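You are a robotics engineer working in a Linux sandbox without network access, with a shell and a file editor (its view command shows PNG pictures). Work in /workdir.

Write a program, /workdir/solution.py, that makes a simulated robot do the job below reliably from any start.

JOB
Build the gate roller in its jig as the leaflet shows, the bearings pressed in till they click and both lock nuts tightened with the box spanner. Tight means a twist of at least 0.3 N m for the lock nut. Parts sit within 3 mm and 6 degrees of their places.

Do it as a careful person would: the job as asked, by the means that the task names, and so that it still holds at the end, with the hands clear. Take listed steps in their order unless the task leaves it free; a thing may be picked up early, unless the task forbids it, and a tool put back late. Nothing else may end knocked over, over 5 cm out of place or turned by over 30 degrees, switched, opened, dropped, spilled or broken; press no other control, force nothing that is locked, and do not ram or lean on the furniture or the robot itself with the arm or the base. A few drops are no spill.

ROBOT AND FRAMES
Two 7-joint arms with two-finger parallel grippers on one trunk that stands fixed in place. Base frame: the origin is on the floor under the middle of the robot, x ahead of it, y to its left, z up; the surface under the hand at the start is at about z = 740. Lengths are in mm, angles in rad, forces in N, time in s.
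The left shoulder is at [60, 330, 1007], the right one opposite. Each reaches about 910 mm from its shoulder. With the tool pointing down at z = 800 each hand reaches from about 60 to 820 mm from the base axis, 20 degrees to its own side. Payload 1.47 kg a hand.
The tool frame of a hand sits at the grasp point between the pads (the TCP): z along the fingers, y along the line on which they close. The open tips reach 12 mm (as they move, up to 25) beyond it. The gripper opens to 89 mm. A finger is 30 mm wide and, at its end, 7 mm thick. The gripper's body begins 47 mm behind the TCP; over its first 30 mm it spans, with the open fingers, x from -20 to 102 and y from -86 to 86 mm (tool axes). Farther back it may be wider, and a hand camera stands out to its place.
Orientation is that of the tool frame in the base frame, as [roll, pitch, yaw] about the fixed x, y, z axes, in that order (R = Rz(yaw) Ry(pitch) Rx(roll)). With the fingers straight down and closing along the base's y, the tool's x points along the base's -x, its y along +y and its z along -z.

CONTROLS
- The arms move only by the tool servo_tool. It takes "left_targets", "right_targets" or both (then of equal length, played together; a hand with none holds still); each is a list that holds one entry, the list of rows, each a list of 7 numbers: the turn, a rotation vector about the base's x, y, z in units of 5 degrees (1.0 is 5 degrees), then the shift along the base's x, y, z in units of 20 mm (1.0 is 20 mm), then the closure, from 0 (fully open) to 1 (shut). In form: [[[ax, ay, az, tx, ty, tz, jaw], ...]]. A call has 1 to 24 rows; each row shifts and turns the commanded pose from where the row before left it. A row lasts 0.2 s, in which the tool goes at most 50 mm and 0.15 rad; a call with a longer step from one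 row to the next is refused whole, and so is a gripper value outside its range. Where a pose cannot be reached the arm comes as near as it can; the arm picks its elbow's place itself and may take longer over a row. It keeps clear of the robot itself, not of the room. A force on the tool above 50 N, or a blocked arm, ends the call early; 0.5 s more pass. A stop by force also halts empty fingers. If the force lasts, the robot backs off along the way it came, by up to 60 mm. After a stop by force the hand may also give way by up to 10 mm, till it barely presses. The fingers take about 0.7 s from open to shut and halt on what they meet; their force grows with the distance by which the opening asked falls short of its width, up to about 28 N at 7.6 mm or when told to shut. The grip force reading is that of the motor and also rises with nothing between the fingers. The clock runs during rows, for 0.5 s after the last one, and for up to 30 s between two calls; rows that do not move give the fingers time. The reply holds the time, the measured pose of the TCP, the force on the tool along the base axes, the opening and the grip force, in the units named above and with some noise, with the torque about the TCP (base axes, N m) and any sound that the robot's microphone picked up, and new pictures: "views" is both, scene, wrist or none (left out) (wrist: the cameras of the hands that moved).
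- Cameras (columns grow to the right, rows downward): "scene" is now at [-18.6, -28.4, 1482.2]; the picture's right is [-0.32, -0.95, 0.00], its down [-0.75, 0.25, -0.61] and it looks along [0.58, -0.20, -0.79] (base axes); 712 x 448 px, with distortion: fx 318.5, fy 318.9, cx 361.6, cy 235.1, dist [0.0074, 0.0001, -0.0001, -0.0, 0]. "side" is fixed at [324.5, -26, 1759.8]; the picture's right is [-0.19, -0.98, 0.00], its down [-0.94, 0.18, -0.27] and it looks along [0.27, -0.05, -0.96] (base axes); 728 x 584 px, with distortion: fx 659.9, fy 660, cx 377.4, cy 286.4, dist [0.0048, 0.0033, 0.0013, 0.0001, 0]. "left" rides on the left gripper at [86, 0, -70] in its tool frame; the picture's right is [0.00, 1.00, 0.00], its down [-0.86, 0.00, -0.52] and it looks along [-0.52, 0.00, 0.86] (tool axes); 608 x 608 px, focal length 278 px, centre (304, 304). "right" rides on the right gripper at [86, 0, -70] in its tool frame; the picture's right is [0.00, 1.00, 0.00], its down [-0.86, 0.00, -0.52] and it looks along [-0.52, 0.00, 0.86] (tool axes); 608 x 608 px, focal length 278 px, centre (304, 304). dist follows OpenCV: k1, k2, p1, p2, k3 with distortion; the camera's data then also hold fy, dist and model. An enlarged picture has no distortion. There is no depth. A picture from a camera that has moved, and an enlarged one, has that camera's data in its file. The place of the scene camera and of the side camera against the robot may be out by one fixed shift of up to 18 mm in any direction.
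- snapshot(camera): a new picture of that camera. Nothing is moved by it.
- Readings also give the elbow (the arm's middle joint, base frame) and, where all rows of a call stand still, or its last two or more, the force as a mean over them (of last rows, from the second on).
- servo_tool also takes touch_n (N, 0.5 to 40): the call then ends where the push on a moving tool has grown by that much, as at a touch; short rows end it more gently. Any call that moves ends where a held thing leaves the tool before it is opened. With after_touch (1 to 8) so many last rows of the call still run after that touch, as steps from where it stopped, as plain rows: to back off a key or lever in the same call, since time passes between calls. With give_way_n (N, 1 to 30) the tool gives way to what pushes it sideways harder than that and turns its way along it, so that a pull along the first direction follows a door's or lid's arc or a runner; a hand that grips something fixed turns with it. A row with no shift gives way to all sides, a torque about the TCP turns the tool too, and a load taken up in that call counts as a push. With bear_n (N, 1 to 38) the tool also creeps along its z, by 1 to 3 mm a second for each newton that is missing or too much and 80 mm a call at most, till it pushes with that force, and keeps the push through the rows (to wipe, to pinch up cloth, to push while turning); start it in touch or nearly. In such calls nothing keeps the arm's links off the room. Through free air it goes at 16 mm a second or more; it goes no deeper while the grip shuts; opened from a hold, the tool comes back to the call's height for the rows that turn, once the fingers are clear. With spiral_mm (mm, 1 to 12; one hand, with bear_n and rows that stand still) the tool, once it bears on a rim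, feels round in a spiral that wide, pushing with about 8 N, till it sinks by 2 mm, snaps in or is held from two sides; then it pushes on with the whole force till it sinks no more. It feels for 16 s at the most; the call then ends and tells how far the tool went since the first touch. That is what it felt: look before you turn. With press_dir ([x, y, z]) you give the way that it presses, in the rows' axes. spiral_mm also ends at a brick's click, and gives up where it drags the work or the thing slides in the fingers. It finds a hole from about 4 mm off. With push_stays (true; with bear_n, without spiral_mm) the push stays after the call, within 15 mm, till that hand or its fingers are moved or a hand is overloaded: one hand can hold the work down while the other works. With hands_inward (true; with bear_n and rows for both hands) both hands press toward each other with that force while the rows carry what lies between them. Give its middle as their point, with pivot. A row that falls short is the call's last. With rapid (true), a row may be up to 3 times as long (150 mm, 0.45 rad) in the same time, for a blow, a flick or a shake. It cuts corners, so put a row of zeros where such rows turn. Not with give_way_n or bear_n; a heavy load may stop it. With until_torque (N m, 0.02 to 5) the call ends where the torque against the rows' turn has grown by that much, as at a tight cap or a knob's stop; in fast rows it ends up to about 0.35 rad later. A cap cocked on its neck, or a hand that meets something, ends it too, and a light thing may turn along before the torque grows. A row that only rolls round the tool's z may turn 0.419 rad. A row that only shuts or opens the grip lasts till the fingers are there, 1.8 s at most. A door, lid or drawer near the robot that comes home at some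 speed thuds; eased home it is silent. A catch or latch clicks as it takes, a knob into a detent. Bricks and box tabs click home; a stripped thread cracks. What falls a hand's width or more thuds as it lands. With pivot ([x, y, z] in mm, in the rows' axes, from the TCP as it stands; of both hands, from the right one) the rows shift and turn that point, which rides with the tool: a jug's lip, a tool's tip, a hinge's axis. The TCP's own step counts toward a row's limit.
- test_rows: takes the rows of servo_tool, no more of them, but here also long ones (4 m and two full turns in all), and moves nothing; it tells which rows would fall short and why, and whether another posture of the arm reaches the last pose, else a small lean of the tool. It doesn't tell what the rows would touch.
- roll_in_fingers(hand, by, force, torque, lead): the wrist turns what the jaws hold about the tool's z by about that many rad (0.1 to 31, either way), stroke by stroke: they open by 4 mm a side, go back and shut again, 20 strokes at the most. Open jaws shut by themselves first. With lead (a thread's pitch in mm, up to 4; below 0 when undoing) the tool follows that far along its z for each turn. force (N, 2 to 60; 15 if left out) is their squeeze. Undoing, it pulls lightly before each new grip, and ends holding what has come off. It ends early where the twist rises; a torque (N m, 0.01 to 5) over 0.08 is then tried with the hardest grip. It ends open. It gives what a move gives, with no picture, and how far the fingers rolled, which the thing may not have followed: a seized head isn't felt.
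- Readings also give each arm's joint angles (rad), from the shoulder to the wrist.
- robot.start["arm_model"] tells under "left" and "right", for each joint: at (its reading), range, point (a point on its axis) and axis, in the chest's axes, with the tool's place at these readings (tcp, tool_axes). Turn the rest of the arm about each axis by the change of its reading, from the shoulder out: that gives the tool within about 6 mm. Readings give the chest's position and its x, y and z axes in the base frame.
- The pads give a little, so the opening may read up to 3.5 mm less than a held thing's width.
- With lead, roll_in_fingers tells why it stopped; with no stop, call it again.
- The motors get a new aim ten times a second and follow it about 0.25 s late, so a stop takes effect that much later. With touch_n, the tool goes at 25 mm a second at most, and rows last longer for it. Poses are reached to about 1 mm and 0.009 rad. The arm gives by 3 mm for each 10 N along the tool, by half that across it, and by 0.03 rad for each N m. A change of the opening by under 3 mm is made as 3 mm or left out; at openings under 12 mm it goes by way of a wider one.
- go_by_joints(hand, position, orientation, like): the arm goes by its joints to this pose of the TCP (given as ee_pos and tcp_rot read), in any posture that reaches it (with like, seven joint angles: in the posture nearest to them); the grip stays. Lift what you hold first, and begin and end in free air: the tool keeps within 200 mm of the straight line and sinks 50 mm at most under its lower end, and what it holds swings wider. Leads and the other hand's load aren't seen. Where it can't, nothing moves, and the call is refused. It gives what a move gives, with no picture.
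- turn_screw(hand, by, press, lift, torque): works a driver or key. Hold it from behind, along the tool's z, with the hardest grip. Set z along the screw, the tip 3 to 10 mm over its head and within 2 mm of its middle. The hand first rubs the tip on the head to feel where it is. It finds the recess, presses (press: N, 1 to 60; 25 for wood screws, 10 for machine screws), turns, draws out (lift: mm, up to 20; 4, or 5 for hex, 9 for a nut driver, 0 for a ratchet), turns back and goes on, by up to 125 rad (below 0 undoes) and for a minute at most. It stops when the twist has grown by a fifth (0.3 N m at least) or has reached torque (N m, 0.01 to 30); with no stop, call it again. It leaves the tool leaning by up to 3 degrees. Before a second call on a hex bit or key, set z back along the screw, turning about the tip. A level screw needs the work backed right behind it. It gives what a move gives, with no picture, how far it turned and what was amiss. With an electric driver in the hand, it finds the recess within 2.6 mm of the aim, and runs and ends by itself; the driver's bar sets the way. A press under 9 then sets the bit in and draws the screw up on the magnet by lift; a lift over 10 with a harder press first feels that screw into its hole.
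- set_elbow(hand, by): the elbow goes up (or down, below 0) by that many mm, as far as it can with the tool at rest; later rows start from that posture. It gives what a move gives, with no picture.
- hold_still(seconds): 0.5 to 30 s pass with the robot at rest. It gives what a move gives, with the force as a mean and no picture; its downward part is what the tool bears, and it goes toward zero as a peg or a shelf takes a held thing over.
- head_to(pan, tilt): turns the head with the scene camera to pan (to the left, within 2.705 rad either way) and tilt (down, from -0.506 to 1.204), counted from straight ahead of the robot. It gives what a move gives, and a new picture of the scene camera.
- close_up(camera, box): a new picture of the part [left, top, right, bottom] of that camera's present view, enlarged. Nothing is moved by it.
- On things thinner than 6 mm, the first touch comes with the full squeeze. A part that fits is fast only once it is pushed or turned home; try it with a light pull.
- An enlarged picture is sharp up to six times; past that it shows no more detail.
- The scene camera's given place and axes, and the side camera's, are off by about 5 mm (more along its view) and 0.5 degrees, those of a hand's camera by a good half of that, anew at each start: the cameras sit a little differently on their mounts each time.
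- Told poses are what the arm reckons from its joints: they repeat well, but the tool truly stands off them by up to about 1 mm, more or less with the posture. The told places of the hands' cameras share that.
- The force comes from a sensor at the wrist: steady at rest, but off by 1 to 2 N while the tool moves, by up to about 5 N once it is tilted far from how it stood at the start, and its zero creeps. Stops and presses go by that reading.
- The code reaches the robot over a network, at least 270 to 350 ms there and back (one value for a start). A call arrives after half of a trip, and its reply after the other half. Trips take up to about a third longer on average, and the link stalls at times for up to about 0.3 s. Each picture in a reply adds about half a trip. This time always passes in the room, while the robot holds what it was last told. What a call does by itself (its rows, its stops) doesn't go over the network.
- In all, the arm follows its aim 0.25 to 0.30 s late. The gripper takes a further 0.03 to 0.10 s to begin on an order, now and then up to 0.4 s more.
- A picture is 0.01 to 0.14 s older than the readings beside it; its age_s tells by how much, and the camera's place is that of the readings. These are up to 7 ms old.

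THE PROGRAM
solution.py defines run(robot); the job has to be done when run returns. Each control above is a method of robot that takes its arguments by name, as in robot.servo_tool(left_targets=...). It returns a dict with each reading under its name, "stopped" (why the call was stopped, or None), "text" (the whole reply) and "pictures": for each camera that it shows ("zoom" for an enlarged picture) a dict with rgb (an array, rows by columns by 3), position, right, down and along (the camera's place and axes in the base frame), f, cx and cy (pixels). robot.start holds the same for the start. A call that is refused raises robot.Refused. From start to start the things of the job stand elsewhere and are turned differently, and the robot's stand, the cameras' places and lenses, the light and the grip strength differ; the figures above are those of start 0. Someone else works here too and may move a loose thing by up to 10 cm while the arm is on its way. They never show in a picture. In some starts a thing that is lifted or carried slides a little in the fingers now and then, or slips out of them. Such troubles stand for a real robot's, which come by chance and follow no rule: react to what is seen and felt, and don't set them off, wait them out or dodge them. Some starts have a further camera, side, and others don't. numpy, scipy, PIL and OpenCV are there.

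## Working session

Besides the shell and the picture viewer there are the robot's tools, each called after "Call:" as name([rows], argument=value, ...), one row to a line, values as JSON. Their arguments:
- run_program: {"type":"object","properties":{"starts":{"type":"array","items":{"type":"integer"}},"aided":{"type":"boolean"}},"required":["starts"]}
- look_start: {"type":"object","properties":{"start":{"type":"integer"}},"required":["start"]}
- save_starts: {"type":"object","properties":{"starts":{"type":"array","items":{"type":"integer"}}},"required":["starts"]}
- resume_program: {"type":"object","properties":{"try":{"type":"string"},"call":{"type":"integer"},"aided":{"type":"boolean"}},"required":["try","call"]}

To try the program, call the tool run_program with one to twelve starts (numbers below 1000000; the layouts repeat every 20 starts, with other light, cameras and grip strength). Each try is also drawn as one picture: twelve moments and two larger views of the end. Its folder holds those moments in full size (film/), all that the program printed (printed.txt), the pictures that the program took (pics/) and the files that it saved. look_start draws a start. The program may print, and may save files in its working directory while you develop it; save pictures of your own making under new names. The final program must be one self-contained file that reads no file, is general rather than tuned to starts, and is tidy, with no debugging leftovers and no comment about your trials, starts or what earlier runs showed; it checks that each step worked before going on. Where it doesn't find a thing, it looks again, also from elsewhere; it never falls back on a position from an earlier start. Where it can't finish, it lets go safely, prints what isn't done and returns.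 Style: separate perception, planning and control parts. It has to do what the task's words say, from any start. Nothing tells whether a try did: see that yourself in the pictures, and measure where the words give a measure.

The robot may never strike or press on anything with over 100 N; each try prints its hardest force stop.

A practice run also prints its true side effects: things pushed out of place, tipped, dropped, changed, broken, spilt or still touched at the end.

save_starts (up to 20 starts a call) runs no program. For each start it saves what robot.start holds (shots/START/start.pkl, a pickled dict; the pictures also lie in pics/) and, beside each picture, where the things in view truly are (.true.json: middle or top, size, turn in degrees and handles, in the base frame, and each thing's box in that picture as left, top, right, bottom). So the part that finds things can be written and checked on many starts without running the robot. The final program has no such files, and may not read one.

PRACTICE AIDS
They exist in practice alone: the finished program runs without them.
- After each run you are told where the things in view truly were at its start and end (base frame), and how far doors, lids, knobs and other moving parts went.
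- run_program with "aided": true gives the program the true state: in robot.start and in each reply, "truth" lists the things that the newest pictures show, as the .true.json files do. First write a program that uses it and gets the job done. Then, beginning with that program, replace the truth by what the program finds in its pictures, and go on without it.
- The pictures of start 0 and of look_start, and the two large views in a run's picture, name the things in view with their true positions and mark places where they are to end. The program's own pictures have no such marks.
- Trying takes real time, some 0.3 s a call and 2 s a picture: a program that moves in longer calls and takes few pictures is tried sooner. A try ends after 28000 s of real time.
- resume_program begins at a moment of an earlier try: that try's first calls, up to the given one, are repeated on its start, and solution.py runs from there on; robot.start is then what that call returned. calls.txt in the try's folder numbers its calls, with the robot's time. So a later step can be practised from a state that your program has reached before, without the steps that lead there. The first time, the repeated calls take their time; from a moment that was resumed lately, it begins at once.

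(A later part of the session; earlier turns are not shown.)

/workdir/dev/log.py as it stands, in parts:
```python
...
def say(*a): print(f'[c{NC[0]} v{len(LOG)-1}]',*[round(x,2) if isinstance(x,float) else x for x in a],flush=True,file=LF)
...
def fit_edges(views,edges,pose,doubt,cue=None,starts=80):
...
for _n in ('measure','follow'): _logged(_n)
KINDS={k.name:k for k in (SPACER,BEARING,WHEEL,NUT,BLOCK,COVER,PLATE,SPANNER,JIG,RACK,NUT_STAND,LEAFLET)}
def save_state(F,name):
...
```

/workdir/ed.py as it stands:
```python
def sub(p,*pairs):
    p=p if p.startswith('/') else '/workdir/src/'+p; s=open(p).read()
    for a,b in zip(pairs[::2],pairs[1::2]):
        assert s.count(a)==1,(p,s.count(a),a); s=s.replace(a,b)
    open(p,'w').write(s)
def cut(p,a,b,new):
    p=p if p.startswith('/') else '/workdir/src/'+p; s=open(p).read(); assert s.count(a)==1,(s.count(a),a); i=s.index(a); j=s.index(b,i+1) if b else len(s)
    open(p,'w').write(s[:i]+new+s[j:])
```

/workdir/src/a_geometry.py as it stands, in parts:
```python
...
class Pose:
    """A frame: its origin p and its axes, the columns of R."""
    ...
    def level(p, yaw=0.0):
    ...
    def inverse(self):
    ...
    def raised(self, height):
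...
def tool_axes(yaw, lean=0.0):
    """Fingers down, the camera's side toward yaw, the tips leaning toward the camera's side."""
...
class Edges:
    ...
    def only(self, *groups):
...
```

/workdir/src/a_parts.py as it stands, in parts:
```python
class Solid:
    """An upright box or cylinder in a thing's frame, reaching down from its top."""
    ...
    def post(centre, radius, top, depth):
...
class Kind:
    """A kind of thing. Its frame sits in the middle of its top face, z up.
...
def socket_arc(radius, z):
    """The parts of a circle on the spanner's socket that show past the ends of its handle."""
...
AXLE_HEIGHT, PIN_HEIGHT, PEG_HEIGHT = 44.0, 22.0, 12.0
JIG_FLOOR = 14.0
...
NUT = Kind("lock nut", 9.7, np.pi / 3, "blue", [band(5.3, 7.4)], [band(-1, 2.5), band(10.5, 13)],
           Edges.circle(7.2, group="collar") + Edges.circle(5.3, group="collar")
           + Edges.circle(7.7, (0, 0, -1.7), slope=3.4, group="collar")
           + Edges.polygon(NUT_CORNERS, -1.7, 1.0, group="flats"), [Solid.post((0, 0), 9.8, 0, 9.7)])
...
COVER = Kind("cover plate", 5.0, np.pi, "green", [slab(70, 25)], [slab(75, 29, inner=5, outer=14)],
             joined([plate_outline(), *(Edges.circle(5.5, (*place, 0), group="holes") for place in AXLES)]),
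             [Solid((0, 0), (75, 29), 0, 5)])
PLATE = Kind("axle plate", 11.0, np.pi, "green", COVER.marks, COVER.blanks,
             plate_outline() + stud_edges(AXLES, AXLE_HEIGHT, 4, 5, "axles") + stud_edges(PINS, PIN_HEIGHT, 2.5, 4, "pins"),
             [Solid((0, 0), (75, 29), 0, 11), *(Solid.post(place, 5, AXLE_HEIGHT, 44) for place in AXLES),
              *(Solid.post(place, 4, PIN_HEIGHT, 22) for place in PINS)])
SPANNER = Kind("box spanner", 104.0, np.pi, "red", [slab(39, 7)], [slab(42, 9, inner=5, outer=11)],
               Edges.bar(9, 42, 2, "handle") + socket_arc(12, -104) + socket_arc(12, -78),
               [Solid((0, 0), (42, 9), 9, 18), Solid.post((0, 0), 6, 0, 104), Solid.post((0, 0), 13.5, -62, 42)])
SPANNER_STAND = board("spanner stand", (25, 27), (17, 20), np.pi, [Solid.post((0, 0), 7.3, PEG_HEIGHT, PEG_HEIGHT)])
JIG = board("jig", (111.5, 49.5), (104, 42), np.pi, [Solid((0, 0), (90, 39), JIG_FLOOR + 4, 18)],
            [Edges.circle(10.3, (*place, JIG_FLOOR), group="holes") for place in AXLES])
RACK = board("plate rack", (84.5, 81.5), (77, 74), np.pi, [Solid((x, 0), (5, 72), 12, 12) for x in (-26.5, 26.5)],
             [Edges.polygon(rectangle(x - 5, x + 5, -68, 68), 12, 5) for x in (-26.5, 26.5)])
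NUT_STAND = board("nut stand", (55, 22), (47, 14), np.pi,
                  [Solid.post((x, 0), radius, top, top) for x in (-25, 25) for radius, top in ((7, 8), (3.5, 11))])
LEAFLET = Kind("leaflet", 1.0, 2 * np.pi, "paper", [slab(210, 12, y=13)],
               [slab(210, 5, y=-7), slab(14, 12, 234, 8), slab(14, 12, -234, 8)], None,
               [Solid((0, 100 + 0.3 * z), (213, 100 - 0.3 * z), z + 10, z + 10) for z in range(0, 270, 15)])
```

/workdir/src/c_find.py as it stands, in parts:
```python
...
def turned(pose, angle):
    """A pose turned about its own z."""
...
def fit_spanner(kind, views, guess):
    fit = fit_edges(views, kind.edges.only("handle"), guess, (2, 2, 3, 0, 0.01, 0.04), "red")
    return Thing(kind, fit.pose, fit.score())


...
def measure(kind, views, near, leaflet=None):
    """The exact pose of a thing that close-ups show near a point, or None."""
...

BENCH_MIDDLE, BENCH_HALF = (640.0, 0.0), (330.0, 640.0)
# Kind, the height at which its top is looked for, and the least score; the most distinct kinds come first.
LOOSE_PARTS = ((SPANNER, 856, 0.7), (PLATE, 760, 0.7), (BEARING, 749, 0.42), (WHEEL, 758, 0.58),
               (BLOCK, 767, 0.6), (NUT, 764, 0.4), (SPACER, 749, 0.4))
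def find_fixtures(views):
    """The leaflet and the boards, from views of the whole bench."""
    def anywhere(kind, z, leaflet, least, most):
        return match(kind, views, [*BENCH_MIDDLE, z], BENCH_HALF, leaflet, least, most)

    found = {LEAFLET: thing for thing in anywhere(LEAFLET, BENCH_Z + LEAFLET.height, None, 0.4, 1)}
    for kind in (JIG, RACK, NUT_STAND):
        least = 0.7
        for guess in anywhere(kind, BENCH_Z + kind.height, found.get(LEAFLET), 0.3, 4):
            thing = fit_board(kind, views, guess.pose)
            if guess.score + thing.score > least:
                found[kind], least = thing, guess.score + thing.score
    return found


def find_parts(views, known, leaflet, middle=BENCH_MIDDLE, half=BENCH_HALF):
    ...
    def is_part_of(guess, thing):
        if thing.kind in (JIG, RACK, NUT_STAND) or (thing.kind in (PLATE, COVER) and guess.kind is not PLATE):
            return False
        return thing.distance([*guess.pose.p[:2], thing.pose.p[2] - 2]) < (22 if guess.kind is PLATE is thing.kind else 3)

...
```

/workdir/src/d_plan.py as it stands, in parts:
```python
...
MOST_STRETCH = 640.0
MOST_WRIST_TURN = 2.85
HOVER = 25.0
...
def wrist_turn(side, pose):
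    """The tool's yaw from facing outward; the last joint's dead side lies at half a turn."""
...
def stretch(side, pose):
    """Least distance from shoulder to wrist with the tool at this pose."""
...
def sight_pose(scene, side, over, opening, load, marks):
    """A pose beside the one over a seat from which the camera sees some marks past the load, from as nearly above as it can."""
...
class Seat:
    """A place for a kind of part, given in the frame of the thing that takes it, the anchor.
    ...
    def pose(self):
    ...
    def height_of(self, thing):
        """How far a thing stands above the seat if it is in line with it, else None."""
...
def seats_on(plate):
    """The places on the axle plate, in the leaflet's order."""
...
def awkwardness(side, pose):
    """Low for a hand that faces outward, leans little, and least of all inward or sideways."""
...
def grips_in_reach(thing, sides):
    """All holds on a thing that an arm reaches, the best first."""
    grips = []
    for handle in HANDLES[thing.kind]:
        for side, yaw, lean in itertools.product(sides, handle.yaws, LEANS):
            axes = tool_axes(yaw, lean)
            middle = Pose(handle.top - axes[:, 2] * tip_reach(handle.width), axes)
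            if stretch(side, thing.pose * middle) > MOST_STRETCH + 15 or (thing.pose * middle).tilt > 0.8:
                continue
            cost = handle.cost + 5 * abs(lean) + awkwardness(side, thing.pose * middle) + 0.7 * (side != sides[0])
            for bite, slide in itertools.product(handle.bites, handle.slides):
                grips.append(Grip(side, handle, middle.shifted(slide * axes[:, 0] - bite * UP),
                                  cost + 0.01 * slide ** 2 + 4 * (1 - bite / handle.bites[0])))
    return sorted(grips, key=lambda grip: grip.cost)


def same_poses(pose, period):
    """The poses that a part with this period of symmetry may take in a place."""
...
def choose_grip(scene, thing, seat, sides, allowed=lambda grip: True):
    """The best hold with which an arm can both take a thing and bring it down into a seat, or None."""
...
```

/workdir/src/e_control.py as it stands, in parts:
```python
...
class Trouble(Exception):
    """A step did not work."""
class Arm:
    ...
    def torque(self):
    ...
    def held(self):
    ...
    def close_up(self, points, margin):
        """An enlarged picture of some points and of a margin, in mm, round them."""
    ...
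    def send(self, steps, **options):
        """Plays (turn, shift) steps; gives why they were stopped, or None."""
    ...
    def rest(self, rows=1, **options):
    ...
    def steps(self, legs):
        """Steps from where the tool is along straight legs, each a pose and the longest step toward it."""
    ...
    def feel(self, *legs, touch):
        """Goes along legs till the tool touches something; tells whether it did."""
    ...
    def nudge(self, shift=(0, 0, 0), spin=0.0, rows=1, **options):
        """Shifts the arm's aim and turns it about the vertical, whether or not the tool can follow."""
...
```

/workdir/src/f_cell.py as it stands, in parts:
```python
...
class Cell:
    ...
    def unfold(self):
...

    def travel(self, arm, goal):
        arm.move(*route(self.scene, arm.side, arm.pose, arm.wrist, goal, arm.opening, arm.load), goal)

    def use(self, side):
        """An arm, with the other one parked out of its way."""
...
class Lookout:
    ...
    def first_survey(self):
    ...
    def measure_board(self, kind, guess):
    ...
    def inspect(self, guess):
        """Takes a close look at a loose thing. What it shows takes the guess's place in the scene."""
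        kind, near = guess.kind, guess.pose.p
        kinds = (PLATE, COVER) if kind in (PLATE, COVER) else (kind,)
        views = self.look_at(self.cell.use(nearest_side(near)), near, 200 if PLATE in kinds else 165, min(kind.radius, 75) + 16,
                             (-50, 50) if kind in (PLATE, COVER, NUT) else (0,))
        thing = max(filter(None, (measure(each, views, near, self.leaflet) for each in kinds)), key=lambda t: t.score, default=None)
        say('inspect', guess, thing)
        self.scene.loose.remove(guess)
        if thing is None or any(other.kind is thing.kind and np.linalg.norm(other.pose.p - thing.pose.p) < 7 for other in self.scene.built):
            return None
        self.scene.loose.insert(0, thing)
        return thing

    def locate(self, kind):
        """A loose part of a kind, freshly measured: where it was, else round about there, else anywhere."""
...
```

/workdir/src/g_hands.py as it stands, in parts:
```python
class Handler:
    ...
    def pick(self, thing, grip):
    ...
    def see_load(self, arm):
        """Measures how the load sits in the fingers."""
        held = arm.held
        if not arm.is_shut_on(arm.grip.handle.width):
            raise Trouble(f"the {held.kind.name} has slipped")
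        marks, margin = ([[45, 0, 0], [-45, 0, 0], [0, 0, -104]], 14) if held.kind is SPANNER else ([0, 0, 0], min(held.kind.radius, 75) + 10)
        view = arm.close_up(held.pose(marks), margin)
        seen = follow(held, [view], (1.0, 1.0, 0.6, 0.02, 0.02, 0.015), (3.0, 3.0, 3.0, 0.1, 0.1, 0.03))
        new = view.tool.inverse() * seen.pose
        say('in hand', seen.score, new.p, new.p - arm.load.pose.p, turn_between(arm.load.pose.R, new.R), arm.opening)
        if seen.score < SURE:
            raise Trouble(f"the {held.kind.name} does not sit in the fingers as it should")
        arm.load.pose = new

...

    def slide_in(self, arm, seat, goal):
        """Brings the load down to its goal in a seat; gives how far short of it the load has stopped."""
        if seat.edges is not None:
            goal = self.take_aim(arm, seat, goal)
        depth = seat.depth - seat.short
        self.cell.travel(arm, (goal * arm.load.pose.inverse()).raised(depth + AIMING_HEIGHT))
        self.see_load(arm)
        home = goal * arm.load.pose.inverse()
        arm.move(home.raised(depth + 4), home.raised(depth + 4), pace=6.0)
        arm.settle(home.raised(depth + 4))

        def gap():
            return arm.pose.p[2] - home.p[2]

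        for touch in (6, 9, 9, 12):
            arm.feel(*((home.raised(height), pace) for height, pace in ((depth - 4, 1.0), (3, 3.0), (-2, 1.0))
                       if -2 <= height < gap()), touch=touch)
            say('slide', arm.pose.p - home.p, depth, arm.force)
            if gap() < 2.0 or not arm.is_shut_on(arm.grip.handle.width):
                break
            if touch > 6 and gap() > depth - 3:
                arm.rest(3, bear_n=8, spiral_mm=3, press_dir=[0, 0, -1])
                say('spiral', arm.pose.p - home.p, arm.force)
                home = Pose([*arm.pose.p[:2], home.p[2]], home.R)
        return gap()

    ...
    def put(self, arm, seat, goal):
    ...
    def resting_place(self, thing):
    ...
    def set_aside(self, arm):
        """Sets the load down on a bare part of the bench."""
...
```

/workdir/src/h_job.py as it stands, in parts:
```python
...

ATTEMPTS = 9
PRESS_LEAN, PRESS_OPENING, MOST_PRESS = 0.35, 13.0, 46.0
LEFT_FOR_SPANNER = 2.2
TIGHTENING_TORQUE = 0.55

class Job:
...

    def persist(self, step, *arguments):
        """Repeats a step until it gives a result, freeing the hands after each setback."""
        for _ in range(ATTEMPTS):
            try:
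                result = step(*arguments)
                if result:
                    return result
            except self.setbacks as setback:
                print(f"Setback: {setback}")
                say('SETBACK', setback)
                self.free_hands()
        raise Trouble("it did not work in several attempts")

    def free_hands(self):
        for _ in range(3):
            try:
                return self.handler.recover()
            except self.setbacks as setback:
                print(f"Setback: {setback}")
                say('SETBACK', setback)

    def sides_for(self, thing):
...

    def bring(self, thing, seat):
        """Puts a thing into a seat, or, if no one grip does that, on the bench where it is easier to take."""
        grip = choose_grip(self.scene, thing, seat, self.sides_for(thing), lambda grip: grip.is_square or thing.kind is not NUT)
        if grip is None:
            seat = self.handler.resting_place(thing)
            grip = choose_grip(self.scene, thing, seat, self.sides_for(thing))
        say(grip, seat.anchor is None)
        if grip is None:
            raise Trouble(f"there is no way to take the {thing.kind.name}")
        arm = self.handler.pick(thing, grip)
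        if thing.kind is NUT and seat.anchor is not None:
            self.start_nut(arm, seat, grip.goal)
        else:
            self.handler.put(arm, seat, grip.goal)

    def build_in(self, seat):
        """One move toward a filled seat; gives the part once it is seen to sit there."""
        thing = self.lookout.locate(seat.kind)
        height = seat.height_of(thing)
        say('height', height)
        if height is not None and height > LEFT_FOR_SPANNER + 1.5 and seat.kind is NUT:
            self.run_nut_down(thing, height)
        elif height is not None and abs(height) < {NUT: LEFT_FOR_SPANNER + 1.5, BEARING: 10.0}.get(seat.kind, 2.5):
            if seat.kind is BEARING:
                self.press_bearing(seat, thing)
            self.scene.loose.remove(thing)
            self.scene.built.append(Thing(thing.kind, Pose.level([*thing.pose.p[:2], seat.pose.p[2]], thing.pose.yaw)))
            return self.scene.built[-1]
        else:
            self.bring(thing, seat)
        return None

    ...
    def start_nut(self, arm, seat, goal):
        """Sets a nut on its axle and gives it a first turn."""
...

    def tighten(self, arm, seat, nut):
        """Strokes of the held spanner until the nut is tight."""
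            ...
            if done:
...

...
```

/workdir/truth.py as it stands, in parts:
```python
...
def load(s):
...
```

```bash
cd /workdir && python3 - <<'E'
from ed import *
sub('a_parts.py','Kind("box spanner", 104.0,','Kind("box spanner", 103.0,','socket_arc(12, -104) + socket_arc(12, -78)','socket_arc(12, -103) + socket_arc(12, -77)','Solid.post((0, 0), 6, 0, 104), Solid.post((0, 0), 13.5, -62, 42)','Solid.post((0, 0), 6, 0, 103), Solid.post((0, 0), 13.5, -62, 41)')
sub('c_find.py','for kind in (JIG, RACK, NUT_STAND):','for kind in BOARDS:','thing.kind in (JIG, RACK, NUT_STAND)','thing.kind in BOARDS',
'''    fit = fit_edges(views, kind.edges.only("handle"), guess, (2, 2, 3, 0, 0.01, 0.04), "red")
''','''    rough = fit_edges(views, kind.edges.only("handle"), guess, (2, 2, 3, 0, 0.01, 0.04), "red")
    fit = fit_edges(views, kind.edges.only("handle"), rough.pose, (1, 1, 2, 0, 0.01, 0.02))
''','BENCH_MIDDLE, BENCH_HALF = (640.0, 0.0), (330.0, 640.0)\n','BENCH_MIDDLE, BENCH_HALF = (640.0, 0.0), (330.0, 640.0)\nBOARDS = (JIG, RACK, NUT_STAND, SPANNER_STAND)\n')
sub('f_cell.py','(PLATE, COVER, NUT) else','(PLATE, COVER, NUT, SPANNER) else','''    def travel(self, arm, goal):''','''    def holder(self):
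        return next((arm for arm in self.arms.values() if arm.load is not None), None)

    def travel(self, arm, goal):''')
sub('g_hands.py','[0, 0, -104]','[0, 0, -SPANNER.height]')
cut('h_job.py','    def tighten(self, arm, seat, nut):',None,'''    def socket_seat(self, seat, nut):
        """The spanner's place on a nut: its handle across two flats, its socket just clear of the cover."""
        height = seat.pose.p[2] - NUT.height + SPANNER.height + 1.5
        return Seat(SPANNER, None, Pose.level([*nut.pose.p[:2], height], nut.pose.yaw + np.pi / 6), 12.0, NUT.period)

    def spanner_for(self, seat):
        """One move toward an arm that holds the spanner and reaches a seat with it; gives that arm once there is one."""
        def turns_freely(side):
            return stretch(side, Pose(seat.pose.p, tool_axes(0)).raised(36)) <= MOST_STRETCH

        arm = self.cell.holder()
        if arm is not None:
            return arm if turns_freely(arm.side) else self.handler.set_aside(arm)
        spanner = self.lookout.locate(SPANNER)
        grip = choose_grip(self.scene, spanner, seat, [side for side in self.sides_for(spanner) if turns_freely(side)],
                           lambda grip: grip.is_square)
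        return self.handler.pick(spanner, grip) if grip else self.make_handy(spanner)

    def tighten(self, seat, nut):
        """One move toward a tight nut, mostly a stroke of the spanner; tells whether the nut is tight."""
        arm = self.spanner_for(self.socket_seat(seat, nut))
        if arm is None:
            return False

        def wound_back(socket):
            return min(same_poses(socket.pose, socket.period),
                       key=lambda goal: abs(wrist_turn(arm.side, goal * arm.load.pose.inverse()) - STROKE + 0.4))

        over = (wound_back(self.socket_seat(seat, nut)) * arm.load.pose.inverse()).raised(HOVER)
        self.cell.travel(arm, sight_pose(self.scene, arm.side, over, arm.opening, arm.load, nut.pose(NUT.edges.points[::8])))
        seen = measure(NUT, [arm.close_up(nut.pose.p, 22)], nut.pose.p)
        say('nut', seen)
        if seen is None or seat.height_of(seen) is None:
            raise Trouble("the nut does not show on its axle")
        nut.pose = Pose.level([*seen.pose.p[:2], nut.pose.p[2]], seen.pose.yaw)
        socket = self.socket_seat(seat, nut)
        if self.handler.slide_in(arm, socket, wound_back(socket), beyond=0.0) > 2.5:
            raise Trouble("the spanner does not go over the nut")
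        twist = self.stroke(arm)
        if arm.feel((arm.pose.raised(HOVER), 4.0), touch=12):
            raise Trouble("the spanner does not come off the nut")
        return twist >= ENOUGH_TORQUE

    def stroke(self, arm):
        """Turns the spanner on a nut as far as the wrist goes or till the nut is tight; gives the twist at the end."""
        start, unloaded, foot = arm.pose, arm.torque[2], Pose(arm.held.pose([0, 0, -SPANNER.height]))
        poses = [turned(foot, -angle) * foot.inverse() * start for angle in np.arange(0.07, arm.wrist + STROKE, 0.07)]
        if not arm.send(arm.steps((pose, 10.0) for pose in poses), until_torque=0.15):
            arm.rest()
        twist = arm.torque[2] - unloaded
        for step in range(30):
            if twist >= TIGHTENING_TORQUE or arm.wrist < -MOST_WRIST_TURN or (step > 2 and twist < 0.12):
                break
            arm.nudge(spin=-0.04)
            twist = arm.torque[2] - unloaded
            say('twist', twist, arm.pose, arm.opening, arm.force)
        for _ in range(8):
            arm.nudge(spin=0.03)
            if arm.torque[2] - unloaded < 0.04:
                break
        return twist

    def put_spanner_back(self, seat):
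        """One move toward the spanner on its stand; tells whether it is seen there."""
        if self.cell.holder() is None:
            height = seat.height_of(self.lookout.locate(SPANNER))
            if height is not None and abs(height) < 4.0:
                return True
        arm = self.spanner_for(seat)
        if arm is not None:
            self.handler.put(arm, seat, min(same_poses(seat.pose, seat.period),
                                            key=lambda goal: awkwardness(arm.side, goal * arm.load.pose.inverse())))
        return False

    def do(self):
        self.cell.unfold()
        self.lookout.first_survey()
        jig = self.lookout.measure_board(JIG, self.scene.fixtures[JIG].pose)
        plate = self.persist(self.build_in, Seat(PLATE, jig, Pose([0, 0, JIG_FLOOR + 5]), 8.0, 2 * np.pi, JIG.edges))
        seats = seats_on(plate)
        parts = []
        for seat in seats:
            parts.append(self.persist(self.build_in, seat))
            save_state(self.cell, str(len(parts)))
        self.finish(seats[-2:], parts[-2:])

    def finish(self, seats, nuts):
        for seat, nut in zip(seats, nuts):
            self.persist(self.tighten, seat, nut)
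        stand = self.scene.fixtures[SPANNER_STAND]
        self.persist(self.put_spanner_back, Seat(SPANNER, stand, Pose([0, 0, SPANNER.height]), PEG_HEIGHT, np.pi, SPANNER_STAND.edges))
        self.cell.use(None)
        print("Done.")


def run(robot):
    Job(robot).do()
''')
cut('h_job.py','    def persist(self','    def free_hands','''    def persist(self, step, *arguments):
        """Repeats a step until it gives a result, freeing the hands after each setback."""
        for _ in range(MOST_MOVES):
            try:
                result = step(*arguments)
                if result:
                    return result
            except self.setbacks as setback:
                print(f"Setback: {setback}")
                say('SETBACK', setback)
                self.free_hands()
        raise Trouble("it did not work in several attempts")

''')
cut('h_job.py','    def bring(self','    def build_in','''    def make_handy(self, thing):
        """Sets a thing that no one grip brings to its seat down where it is easier to take."""
        seat = self.handler.resting_place(thing)
        grip = choose_grip(self.scene, thing, seat, self.sides_for(thing))
        say('handy', grip)
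        if grip is None:
            raise Trouble(f"there is no way to take the {thing.kind.name}")
        self.handler.put(self.handler.pick(thing, grip), seat, grip.goal)

    def bring(self, thing, seat):
        grip = choose_grip(self.scene, thing, seat, self.sides_for(thing), lambda grip: grip.is_square or thing.kind is not NUT)
        say(grip)
        if grip is None:
            self.make_handy(thing)
        elif thing.kind is NUT:
            self.start_nut(self.handler.pick(thing, grip), seat, grip.goal)
        else:
            self.handler.put(self.handler.pick(thing, grip), seat, grip.goal)

''')
sub('h_job.py','ATTEMPTS = 9','MOST_MOVES = 12','TIGHTENING_TORQUE = 0.55','STROKE = 2.6\nTIGHTENING_TORQUE, ENOUGH_TORQUE = 0.5, 0.42')
sub('g_hands.py','def slide_in(self, arm, seat, goal):','def slide_in(self, arm, seat, goal, beyond=2.0):','''(3, 3.0), (-2, 1.0))
                       if -2 <= height < gap()), touch=touch)''','''(3, 3.0), (-beyond, 1.0))
                       if -beyond <= height < gap()), touch=touch)''')
sub('/workdir/dev/log.py','NUT_STAND,LEAFLET)','NUT_STAND,LEAFLET,SPANNER_STAND)')
sub('d_plan.py','''            cost = handle.cost + 5''','''            cost = handle.cost + 5''')
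E
./build.sh dev/log.py
```

```text
1705 solution.py
```

Call:
run_program(starts=[200,201,202,203,204,205,206,207,208,213])

```text
start 200: the program crashed; ended at 1451 s after 675 calls; force stops 0; side effects: none; picture: runs/017_start200/film.png
truly, at the start (base frame, mm): axle plate middle [522.0, 20.0, 780.0], turned -40.0 degrees; stem block middle [546.0, 145.0, 754.0], turned -76.0 degrees; cover plate middle [725.0, 240.0, 766.0], turned -91.0 degrees; grooved wheel middle [537.0, -4.0, 749.0], turned 123.0 degrees; brass spacer middle [679.0, -312.0, 744.0], turned -115.0 degrees; brass spacer middle [592.0, -400.0, 744.0], turned 17.0 degrees; grooved wheel middle [738.0, -101.0, 749.0], turned -93.0 degrees; brass spacer middle [826.0, -99.0, 744.0], turned -172.0 degrees; brass spacer middle [629.0, -191.0, 744.0], turned -102.0 degrees; ball bearing middle [487.0, -314.0, 744.0], turned 168.0 degrees; lock nut middle [764.0, -215.0, 760.0], turned -95.0 degrees; ball bearing middle [536.0, -194.0, 744.0], turned 123.0 degrees; lock nut middle [770.0, -250.0, 764.0], turned -90.0 degrees; box spanner middle [600.0, 390.0, 808.0], turned 0.0 degrees
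truly, at the end (base frame, mm): axle plate middle [631.0, 0.0, 787.0], turned -90.0 degrees; stem block middle [546.0, 145.0, 754.0], turned -76.0 degrees; cover plate middle [725.0, 240.0, 766.0], turned -91.0 degrees; grooved wheel middle [645.0, 45.0, 780.0], turned 123.0 degrees; brass spacer middle [645.0, 45.0, 793.0], turned -83.0 degrees; brass spacer middle [485.0, -205.0, 750.0], turned 67.0 degrees; grooved wheel middle [644.0, -45.0, 780.0], turned -78.0 degrees; brass spacer middle [645.0, 45.0, 775.0], turned -158.0 degrees; brass spacer middle [645.0, -45.0, 775.0], turned -81.0 degrees; ball bearing middle [644.0, -45.0, 784.0], turned -166.0 degrees; lock nut middle [764.0, -215.0, 760.0], turned -95.0 degrees; ball bearing middle [645.0, 45.0, 784.0], turned 135.0 degrees; lock nut middle [770.0, -250.0, 764.0], turned -90.0 degrees; box spanner middle [600.0, 390.0, 808.0], turned 0.0 degrees
Setback: the right arm was stopped: stopped in row 12 (right hand): the held thing left the tool; the commanded pose is now the measured one
Setback: no brass spacer is to be found
Setback: no brass spacer is to be found
Setback: no brass spacer is to be found
Setback: no brass spacer is to be found
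Setback: no brass spacer is to be found
Setback: no brass spacer is to be found
Setback: no brass spacer is to be found
Setback: no brass spacer is to be found
Setback: no brass spacer is to be found
Setback: no brass spacer is to be found
Setback: no brass spacer is to be found
Setback: no brass spacer is to be found
Traceback (most recent call last):
  File "solution.py", line 1650, in run
    Job(robot).do()
    ~~~~~~~~~~~~~^^
  File "solution.py", line 1636, in do
    parts.append(self.persist(self.build_in, seat))
                 ~~~~~~~~~~~~^^^^^^^^^^^^^^^^^^^^^
  File "solution.py", line 1454, in persist
    raise Trouble("it did not work in several attempts")
<run_path>.Trouble: it did not work in several attempts

start 201: the program crashed; ended at 1852 s after 781 calls; force stops 0; side effects: none; picture: runs/017_start201/film.png
truly, at the start (base frame, mm): axle plate middle [662.0, 48.0, 770.0], turned -97.0 degrees; stem block middle [483.0, 407.0, 754.0], turned 21.0 degrees; cover plate middle [706.0, 337.0, 766.0], turned -90.0 degrees; grooved wheel middle [789.0, -211.0, 749.0], turned 112.0 degrees; brass spacer middle [486.0, 210.0, 744.0], turned -4.0 degrees; brass spacer middle [540.0, -86.0, 744.0], turned 148.0 degrees; grooved wheel middle [760.0, 108.0, 749.0], turned 152.0 degrees; brass spacer middle [367.0, 88.0, 744.0], turned -174.0 degrees; brass spacer middle [613.0, -232.0, 744.0], turned -51.0 degrees; ball bearing middle [425.0, -81.0, 744.0], turned 14.0 degrees; lock nut middle [732.0, -117.0, 756.0], turned -95.0 degrees; ball bearing middle [536.0, -257.0, 744.0], turned 142.0 degrees; lock nut middle [720.0, -150.0, 764.0], turned -90.0 degrees; box spanner middle [550.0, 490.0, 808.0], turned 0.0 degrees
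truly, at the end (base frame, mm): axle plate middle [580.0, 100.0, 787.0], turned -90.0 degrees; stem block middle [562.0, 100.0, 785.0], turned -90.0 degrees; cover plate middle [580.0, 100.0, 801.0], turned -90.0 degrees; grooved wheel middle [594.0, 145.0, 780.0], turned 142.0 degrees; brass spacer middle [594.0, 145.0, 793.0], turned 178.0 degrees; grooved wheel middle [594.0, 55.0, 780.0], turned 137.0 degrees; brass spacer middle [594.0, 55.0, 775.0], turned -159.0 degrees; brass spacer middle [594.0, 145.0, 775.0], turned -23.0 degrees; ball bearing middle [594.0, 55.0, 784.0], turned 15.0 degrees; lock nut middle [594.0, 145.0, 810.0], turned -54.0 degrees; ball bearing middle [594.0, 145.0, 784.0], turned 174.0 degrees; lock nut middle [709.0, -118.0, 756.0], turned 119.0 degrees; box spanner middle [550.0, 490.0, 808.0], turned 0.0 degrees
Setback: the right arm was stopped: stopped in row 4 (right hand): the held thing left the tool; the commanded pose is now the measured one
Setback: no lock nut is to be found
Setback: no lock nut is to be found
Setback: no lock nut is to be found
Setback: no lock nut is to be found
Setback: no lock nut is to be found
Setback: no lock nut is to be found
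Setback: no lock nut is to be found
Setback: no lock nut is to be found
Setback: no lock nut is to be found
Setback: no lock nut is to be found
Setback: no lock nut is to be found
Setback: no lock nut is to be found
Traceback (most recent call last):
  File "solution.py", line 1650, in run
    Job(robot).do()
    ~~~~~~~~~~~~~^^
  File "solution.py", line 1636, in do
    parts.append(self.persist(self.build_in, seat))
                 ~~~~~~~~~~~~^^^^^^^^^^^^^^^^^^^^^
  File "solution.py", line 1454, in persist
    raise Trouble("it did not work in several attempts")
<run_path>.Trouble: it did not work in several attempts

start 202: the program ran to its end; ended at 1667 s after 666 calls; force stops 0; side effects: none; picture: runs/017_start202/film.png
truly, at the start (base frame, mm): axle plate middle [618.0, 390.0, 785.0], turned -90.0 degrees; stem block middle [444.0, 347.0, 754.0], turned -44.0 degrees; cover plate middle [709.0, 388.0, 766.0], turned -90.0 degrees; grooved wheel middle [458.0, 254.0, 749.0], turned 114.0 degrees; brass spacer middle [582.0, -44.0, 744.0], turned 44.0 degrees; brass spacer middle [614.0, -100.0, 744.0], turned 128.0 degrees; grooved wheel middle [499.0, -230.0, 749.0], turned 155.0 degrees; brass spacer middle [478.0, 46.0, 744.0], turned -62.0 degrees; brass spacer middle [651.0, -30.0, 744.0], turned -116.0 degrees; ball bearing middle [365.0, 142.0, 744.0], turned 137.0 degrees; lock nut middle [720.0, -50.0, 764.0], turned -90.0 degrees; ball bearing middle [632.0, -194.0, 744.0], turned 147.0 degrees; lock nut middle [728.0, -84.0, 756.0], turned -87.0 degrees; box spanner middle [550.0, 540.0, 808.0], turned 0.0 degrees
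truly, at the end (base frame, mm): axle plate middle [580.0, 150.0, 787.0], turned -91.0 degrees; stem block middle [562.0, 150.0, 785.0], turned -90.0 degrees; cover plate middle [580.0, 149.0, 801.0], turned -90.0 degrees; grooved wheel middle [593.0, 105.0, 780.0], turned 98.0 degrees; brass spacer middle [595.0, 194.0, 793.0], turned 53.0 degrees; brass spacer middle [594.0, 105.0, 775.0], turned 157.0 degrees; grooved wheel middle [595.0, 195.0, 780.0], turned 136.0 degrees; brass spacer middle [595.0, 195.0, 775.0], turned -66.0 degrees; brass spacer middle [594.0, 105.0, 793.0], turned -103.0 degrees; ball bearing middle [593.0, 105.0, 784.0], turned 134.0 degrees; lock nut middle [594.0, 104.0, 807.0], turned 178.0 degrees; ball bearing middle [595.0, 195.0, 784.0], turned 162.0 degrees; lock nut middle [594.0, 194.0, 808.0], turned -123.0 degrees; box spanner middle [550.0, 540.0, 808.0], turned 0.0 degrees
Setback: the fingers missed the lock nut
Done.

start 203: the program crashed; ended at 1201 s after 481 calls; force stops 0; side effects: none; picture: runs/017_start203/film.png
truly, at the start (base frame, mm): axle plate middle [545.0, -21.0, 766.0], turned 89.0 degrees; stem block middle [557.0, 193.0, 754.0], turned -164.0 degrees; cover plate middle [743.0, 242.0, 766.0], turned -92.0 degrees; grooved wheel middle [790.0, 1.0, 749.0], turned -65.0 degrees; brass spacer middle [633.0, -317.0, 744.0], turned -155.0 degrees; brass spacer middle [456.0, -58.0, 744.0], turned -86.0 degrees; grooved wheel middle [875.0, -276.0, 749.0], turned -173.0 degrees; brass spacer middle [489.0, -87.0, 744.0], turned -145.0 degrees; brass spacer middle [704.0, -250.0, 744.0], turned -10.0 degrees; ball bearing middle [582.0, -485.0, 744.0], turned 50.0 degrees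; lock nut middle [770.0, -200.0, 764.0], turned -92.0 degrees; ball bearing middle [458.0, -333.0, 744.0], turned -104.0 degrees; lock nut middle [774.0, -234.0, 760.0], turned -88.0 degrees; box spanner middle [600.0, 390.0, 808.0], turned 0.0 degrees
truly, at the end (base frame, mm): axle plate middle [629.0, 1.0, 787.0], turned -90.0 degrees; stem block middle [611.0, 1.0, 785.0], turned -90.0 degrees; cover plate middle [629.0, 0.0, 801.0], turned -90.0 degrees; grooved wheel middle [643.0, 45.0, 780.0], turned -80.0 degrees; brass spacer middle [643.0, -44.0, 793.0], turned -127.0 degrees; brass spacer middle [643.0, 46.0, 793.0], turned -83.0 degrees; grooved wheel middle [643.0, -44.0, 780.0], turned -128.0 degrees; brass spacer middle [643.0, 46.0, 775.0], turned -144.0 degrees; brass spacer middle [643.0, -44.0, 775.0], turned 6.0 degrees; ball bearing middle [643.0, 45.0, 784.0], turned 100.0 degrees; lock nut middle [643.0, 46.0, 811.0], turned -109.0 degrees; ball bearing middle [643.0, -44.0, 784.0], turned -72.0 degrees; lock nut middle [774.0, -234.0, 760.0], turned -88.0 degrees; box spanner middle [600.0, 390.0, 808.0], turned 0.0 degrees; roller leaflet middle [968.0, -9.0, 873.0], turned -88.0 degrees
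Setback: the brass spacer is no longer where it was
Setback: there is no way to take the lock nut
Setback: there is no way to take the lock nut
Setback: there is no way to take the lock nut
Setback: there is no way to take the lock nut
Setback: there is no way to take the lock nut
Setback: there is no way to take the lock nut
Setback: there is no way to take the lock nut
Setback: there is no way to take the lock nut
Setback: there is no way to take the lock nut
Setback: there is no way to take the lock nut
Setback: there is no way to take the lock nut
Setback: there is no way to take the lock nut
Traceback (most recent call last):
  File "solution.py", line 1650, in run
    Job(robot).do()
    ~~~~~~~~~~~~~^^
  File "solution.py", line 1636, in do
    parts.append(self.persist(self.build_in, seat))
                 ~~~~~~~~~~~~^^^^^^^^^^^^^^^^^^^^^
  File "solution.py", line 1454, in persist
    raise Trouble("it did not work in several attempts")
<run_path>.Trouble: it did not work in several attempts

start 204: the program crashed; ended at 263 s after 101 calls; force stops 0; side effects: none; picture: runs/017_start204/film.png
truly, at the start (base frame, mm): axle plate middle [746.0, -23.0, 771.0], turned 58.0 degrees; stem block middle [445.0, 73.0, 754.0], turned -49.0 degrees; cover plate middle [711.0, 240.0, 766.0], turned -90.0 degrees; grooved wheel middle [703.0, 8.0, 749.0], turned 16.0 degrees; brass spacer middle [665.0, -151.0, 744.0], turned 36.0 degrees; brass spacer middle [422.0, -139.0, 744.0], turned -2.0 degrees; grooved wheel middle [441.0, -55.0, 749.0], turned -90.0 degrees; brass spacer middle [733.0, -333.0, 744.0], turned 171.0 degrees; brass spacer middle [525.0, -274.0, 744.0], turned 72.0 degrees; ball bearing middle [619.0, -301.0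, 744.0], turned -15.0 degrees; lock nut middle [718.0, -217.0, 756.0], turned -87.0 degrees; ball bearing middle [763.0, -133.0, 744.0], turned -135.0 degrees; lock nut middle [720.0, -250.0, 764.0], turned -90.0 degrees; box spanner middle [550.0, 390.0, 808.0], turned 0.0 degrees
truly, at the end (base frame, mm): axle plate middle [746.0, -23.0, 771.0], turned 58.0 degrees; stem block middle [445.0, 73.0, 754.0], turned -49.0 degrees; cover plate middle [711.0, 240.0, 766.0], turned -90.0 degrees; grooved wheel middle [703.0, 8.0, 749.0], turned 16.0 degrees; brass spacer middle [665.0, -151.0, 744.0], turned 36.0 degrees; brass spacer middle [422.0, -139.0, 744.0], turned -2.0 degrees; grooved wheel middle [441.0, -55.0, 749.0], turned -90.0 degrees; brass spacer middle [733.0, -333.0, 744.0], turned 171.0 degrees; brass spacer middle [525.0, -274.0, 744.0], turned 72.0 degrees; ball bearing middle [619.0, -301.0, 744.0], turned -15.0 degrees; lock nut middle [718.0, -217.0, 756.0], turned -87.0 degrees; ball bearing middle [763.0, -133.0, 744.0], turned -135.0 degrees; lock nut middle [720.0, -250.0, 764.0], turned -90.0 degrees; box spanner middle [550.0, 390.0, 808.0], turned 0.0 degrees; roller leaflet middle [908.0, -3.0, 873.0], turned -93.0 degrees
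Setback: there is no way to take the axle plate
Setback: there is no way to take the axle plate
Setback: there is no way to take the axle plate
Setback: there is no way to take the axle plate
Setback: there is no way to take the axle plate
Setback: there is no way to take the axle plate
Setback: there is no way to take the axle plate
Setback: there is no way to take the axle plate
Setback: there is no way to take the axle plate
Setback: there is no way to take the axle plate
Setback: there is no way to take the axle plate
Setback: there is no way to take the axle plate
Traceback (most recent call last):
  File "solution.py", line 1650, in run
    Job(robot).do()
    ~~~~~~~~~~~~~^^
  File "solution.py", line 1632, in do
    plate = self.persist(self.build_in, Seat(PLATE, jig, Pose([0, 0, JIG_FLOOR + 5]), 8.0, 2 * np.pi, JIG.edges))
  File "solution.py", line 1454, in persist
    raise Trouble("it did not work in several attempts")
<run_path>.Trouble: it did not work in several attempts

start 205: the program ran to its end; ended at 1503 s after 607 calls; force stops 0; side effects: none; picture: runs/017_start205/film.png
truly, at the start (base frame, mm): axle plate middle [697.0, 104.0, 775.0], turned 27.0 degrees; stem block middle [474.0, 272.0, 754.0], turned -59.0 degrees; cover plate middle [710.0, 338.0, 766.0], turned -90.0 degrees; grooved wheel middle [414.0, 52.0, 749.0], turned 142.0 degrees; brass spacer middle [491.0, -276.0, 744.0], turned 40.0 degrees; brass spacer middle [685.0, -5.0, 744.0], turned -105.0 degrees; grooved wheel middle [595.0, -235.0, 749.0], turned -50.0 degrees; brass spacer middle [636.0, -313.0, 744.0], turned 173.0 degrees; brass spacer middle [760.0, -24.0, 744.0], turned -135.0 degrees; ball bearing middle [839.0, -224.0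, 744.0], turned 39.0 degrees; lock nut middle [720.0, -100.0, 764.0], turned -90.0 degrees; ball bearing middle [586.0, -68.0, 744.0], turned -120.0 degrees; lock nut middle [707.0, -134.0, 756.0], turned -88.0 degrees
truly, at the end (base frame, mm): axle plate middle [580.0, 100.0, 787.0], turned -91.0 degrees; stem block middle [562.0, 100.0, 785.0], turned -90.0 degrees; cover plate middle [580.0, 99.0, 801.0], turned -90.0 degrees; grooved wheel middle [594.0, 145.0, 780.0], turned 142.0 degrees; brass spacer middle [595.0, 144.0, 793.0], turned 84.0 degrees; brass spacer middle [594.0, 54.0, 793.0], turned -106.0 degrees; grooved wheel middle [594.0, 55.0, 780.0], turned -21.0 degrees; brass spacer middle [593.0, 55.0, 775.0], turned -158.0 degrees; brass spacer middle [594.0, 145.0, 775.0], turned -114.0 degrees; ball bearing middle [594.0, 145.0, 784.0], turned 66.0 degrees; lock nut middle [594.0, 54.0, 807.0], turned -126.0 degrees; ball bearing middle [594.0, 55.0, 784.0], turned -119.0 degrees; lock nut middle [594.0, 144.0, 808.0], turned -59.0 degrees; box spanner middle [549.0, 490.0, 808.0], turned 0.0 degrees
Done.

start 206: the program ran to its end; ended at 1455 s after 592 calls; force stops 0; side effects: none; picture: runs/017_start206/film.png
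truly, at the start (base frame, mm): axle plate middle [476.0, 119.0, 768.0], turned -115.0 degrees; stem block middle [384.0, 286.0, 754.0], turned 140.0 degrees; cover plate middle [677.0, 341.0, 766.0], turned -85.0 degrees; grooved wheel middle [438.0, -36.0, 749.0], turned -33.0 degrees; brass spacer middle [600.0, -198.0, 744.0], turned -11.0 degrees; brass spacer middle [792.0, 115.0, 744.0], turned -106.0 degrees; grooved wheel middle [709.0, 100.0, 749.0], turned -14.0 degrees; brass spacer middle [610.0, -256.0, 744.0], turned -32.0 degrees; brass spacer middle [693.0, -278.0, 744.0], turned 15.0 degrees; ball bearing middle [797.0, 38.0, 744.0], turned 152.0 degrees; lock nut middle [720.0, -100.0, 764.0], turned -90.0 degrees; ball bearing middle [650.0, -54.0, 744.0], turned 120.0 degrees; lock nut middle [720.0, -150.0, 764.0], turned -90.0 degrees; box spanner middle [550.0, 490.0, 808.0], turned 0.0 degrees
truly, at the end (base frame, mm): axle plate middle [579.0, 100.0, 787.0], turned -90.0 degrees; stem block middle [561.0, 99.0, 785.0], turned -90.0 degrees; cover plate middle [579.0, 100.0, 801.0], turned -89.0 degrees; grooved wheel middle [593.0, 54.0, 780.0], turned -32.0 degrees; brass spacer middle [593.0, 145.0, 793.0], turned 24.0 degrees; brass spacer middle [593.0, 144.0, 775.0], turned -91.0 degrees; grooved wheel middle [593.0, 144.0, 780.0], turned -40.0 degrees; brass spacer middle [593.0, 55.0, 775.0], turned -17.0 degrees; brass spacer middle [593.0, 54.0, 793.0], turned 46.0 degrees; ball bearing middle [593.0, 144.0, 784.0], turned 151.0 degrees; lock nut middle [593.0, 55.0, 807.0], turned -107.0 degrees; ball bearing middle [593.0, 54.0, 784.0], turned 118.0 degrees; lock nut middle [593.0, 145.0, 808.0], turned -57.0 degrees;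 box spanner middle [549.0, 490.0, 808.0], turned 0.0 degrees
Setback: the brass spacer is no longer where it was
Done.

start 207: the program crashed; ended at 849 s after 472 calls; force stops 1, the hardest at 94 N; side effects: none; picture: runs/017_start207/film.png
truly, at the start (base frame, mm): axle plate middle [545.0, 248.0, 776.0], turned -19.0 degrees; stem block middle [466.0, 56.0, 754.0], turned 91.0 degrees; cover plate middle [700.0, 188.0, 766.0], turned -93.0 degrees; grooved wheel middle [397.0, -32.0, 749.0], turned -107.0 degrees; brass spacer middle [537.0, -206.0, 744.0], turned -156.0 degrees; brass spacer middle [741.0, -120.0, 744.0], turned 158.0 degrees; grooved wheel middle [686.0, -50.0, 749.0], turned -106.0 degrees; brass spacer middle [419.0, -352.0, 744.0], turned -103.0 degrees; brass spacer middle [471.0, -328.0, 744.0], turned -140.0 degrees; ball bearing middle [563.0, -479.0, 744.0], turned 88.0 degrees; lock nut middle [720.0, -250.0, 764.0], turned -90.0 degrees; ball bearing middle [775.0, -425.0, 744.0], turned -133.0 degrees; lock nut middle [720.0, -300.0, 764.0], turned -90.0 degrees; box spanner middle [550.0, 340.0, 808.0], turned 0.0 degrees
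truly, at the end (base frame, mm): axle plate middle [581.0, -49.0, 787.0], turned -90.0 degrees; stem block middle [466.0, 56.0, 754.0], turned 91.0 degrees; cover plate middle [700.0, 188.0, 766.0], turned -93.0 degrees; grooved wheel middle [595.0, -4.0, 780.0], turned -118.0 degrees; brass spacer middle [595.0, -94.0, 775.0], turned -129.0 degrees; brass spacer middle [595.0, -4.0, 775.0], turned 174.0 degrees; grooved wheel middle [595.0, -93.0, 780.0], turned -90.0 degrees; brass spacer middle [419.0, -352.0, 744.0], turned -103.0 degrees; brass spacer middle [471.0, -328.0, 744.0], turned -140.0 degrees; ball bearing middle [595.0, -4.0, 784.0], turned 137.0 degrees; lock nut middle [720.0, -250.0, 764.0], turned -90.0 degrees; ball bearing middle [775.0, -425.0, 744.0], turned -133.0 degrees; lock nut middle [720.0, -300.0, 764.0], turned -90.0 degrees; box spanner middle [550.0, 340.0, 808.0], turned 0.0 degrees; roller leaflet middle [928.0, -102.0, 873.0], turned -89.0 degrees
Setback: the press on the bearing was stopped
Setback: the press on the bearing was stopped
Setback: the press on the bearing was stopped
Setback: the press on the bearing was stopped
Setback: the bearing did not click
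Setback: the press on the bearing was stopped
Setback: the press on the bearing was stopped
Setback: the press on the bearing was stopped
Setback: the press on the bearing was stopped
Setback: the bearing did not click
Setback: the press on the bearing was stopped
Traceback (most recent call last):
  File "solution.py", line 1650, in run
    Job(robot).do()
    ~~~~~~~~~~~~~^^
  File "solution.py", line 1636, in do
    parts.append(self.persist(self.build_in, seat))
                 ~~~~~~~~~~~~^^^^^^^^^^^^^^^^^^^^^
  File "solution.py", line 1454, in persist
    raise Trouble("it did not work in several attempts")
<run_path>.Trouble: it did not work in several attempts

start 208: the program ran to its end; ended at 1606 s after 668 calls; force stops 0; side effects: none; picture: runs/017_start208/film.png
truly, at the start (base frame, mm): axle plate middle [500.0, 243.0, 766.0], turned -2.0 degrees; stem block middle [522.0, 73.0, 754.0], turned 20.0 degrees; cover plate middle [761.0, 240.0, 766.0], turned -90.0 degrees; grooved wheel middle [779.0, 97.0, 749.0], turned -67.0 degrees; brass spacer middle [532.0, -199.0, 744.0], turned 129.0 degrees; brass spacer middle [660.0, -271.0, 744.0], turned 28.0 degrees; grooved wheel middle [691.0, -179.0, 749.0], turned 13.0 degrees; brass spacer middle [430.0, -233.0, 744.0], turned 74.0 degrees; brass spacer middle [738.0, -340.0, 744.0], turned 24.0 degrees; ball bearing middle [450.0, -81.0, 744.0], turned 74.0 degrees; lock nut middle [770.0, -200.0, 764.0], turned -90.0 degrees; ball bearing middle [773.0, -86.0, 744.0], turned 61.0 degrees; lock nut middle [770.0, -250.0, 764.0], turned -90.0 degrees; box spanner middle [600.0, 390.0, 808.0], turned 0.0 degrees
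truly, at the end (base frame, mm): axle plate middle [630.0, 0.0, 787.0], turned -91.0 degrees; stem block middle [612.0, 0.0, 785.0], turned -90.0 degrees; cover plate middle [630.0, -1.0, 801.0], turned -90.0 degrees; grooved wheel middle [645.0, 44.0, 780.0], turned -97.0 degrees; brass spacer middle [644.0, -45.0, 775.0], turned 142.0 degrees; brass spacer middle [644.0, -45.0, 793.0], turned 51.0 degrees; grooved wheel middle [644.0, -46.0, 780.0], turned 42.0 degrees; brass spacer middle [645.0, 45.0, 775.0], turned 90.0 degrees; brass spacer middle [645.0, 45.0, 793.0], turned 53.0 degrees; ball bearing middle [645.0, 44.0, 784.0], turned 75.0 degrees; lock nut middle [644.0, 44.0, 808.0], turned -71.0 degrees; ball bearing middle [644.0, -46.0, 784.0], turned 74.0 degrees; lock nut middle [644.0, -46.0, 807.0], turned -125.0 degrees; box spanner middle [599.0, 389.0, 808.0], turned 0.0 degrees
Done.

start 213: the program crashed; ended at 777 s after 289 calls; force stops 2, the hardest at 133 N; side effects: none; picture: runs/017_start213/film.png
truly, at the start (base frame, mm): axle plate middle [487.0, 227.0, 766.0], turned -94.0 degrees; stem block middle [850.0, 106.0, 754.0], turned -13.0 degrees; cover plate middle [761.0, 190.0, 766.0], turned -90.0 degrees; grooved wheel middle [759.0, -33.0, 749.0], turned -30.0 degrees; brass spacer middle [792.0, -112.0, 744.0], turned 154.0 degrees; brass spacer middle [649.0, -307.0, 744.0], turned 51.0 degrees; grooved wheel middle [718.0, -506.0, 749.0], turned 39.0 degrees; brass spacer middle [602.0, -289.0, 744.0], turned 103.0 degrees; brass spacer middle [478.0, 8.0, 744.0], turned -120.0 degrees; ball bearing middle [710.0, -188.0, 744.0], turned 121.0 degrees; lock nut middle [770.0, -250.0, 764.0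], turned -90.0 degrees; ball bearing middle [380.0, -140.0, 744.0], turned 72.0 degrees; lock nut middle [769.0, -286.0, 760.0], turned -89.0 degrees; box spanner middle [600.0, 340.0, 808.0], turned 0.0 degrees
truly, at the end (base frame, mm): 
Setback: the right arm was stopped: stopped in row 1 (right hand): the arm was blocked; the commanded pose is now the measured one
Setback: the right arm was stopped: stopped in row 1 (right hand): the force on the tool passed its limit at 67 N (the readings are from after the stop); the commanded pose is now the measured one
Setback: the right arm does not reach [525. -50. 790.]
Setback: the right arm does not reach [525. -50. 790.]
Setback: the right arm was stopped: stopped in row 4 (right hand): the force on the tool passed its limit at 133 N (the readings are from after the stop); the commanded pose is now the measured one
Setback: the right arm does not reach [525. -50. 790.]
Setback: the right arm does not reach [525. -50. 790.]
Setback: the right arm does not reach [525. -50. 790.]
Setback: something is in the way at the ball bearing
Setback: the place for the ball bearing does not show
Setback: there is no way to take the ball bearing
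Setback: there is no way to take the ball bearing
Setback: there is no way to take the ball bearing
Setback: there is no way to take the ball bearing
Setback: there is no way to take the ball bearing
Setback: there is no way to take the ball bearing
Traceback (most recent call last):
  File "solution.py", line 1650, in run
    Job(robot).do()
    ~~~~~~~~~~~~~^^
  File "solution.py", line 1636, in do
    parts.append(self.persist(self.build_in, seat))
                 ~~~~~~~~~~~~^^^^^^^^^^^^^^^^^^^^^
  File "solution.py", line 1454, in persist
    raise Trouble("it did not work in several attempts")
<run_path>.Trouble: it did not work in several attempts
```

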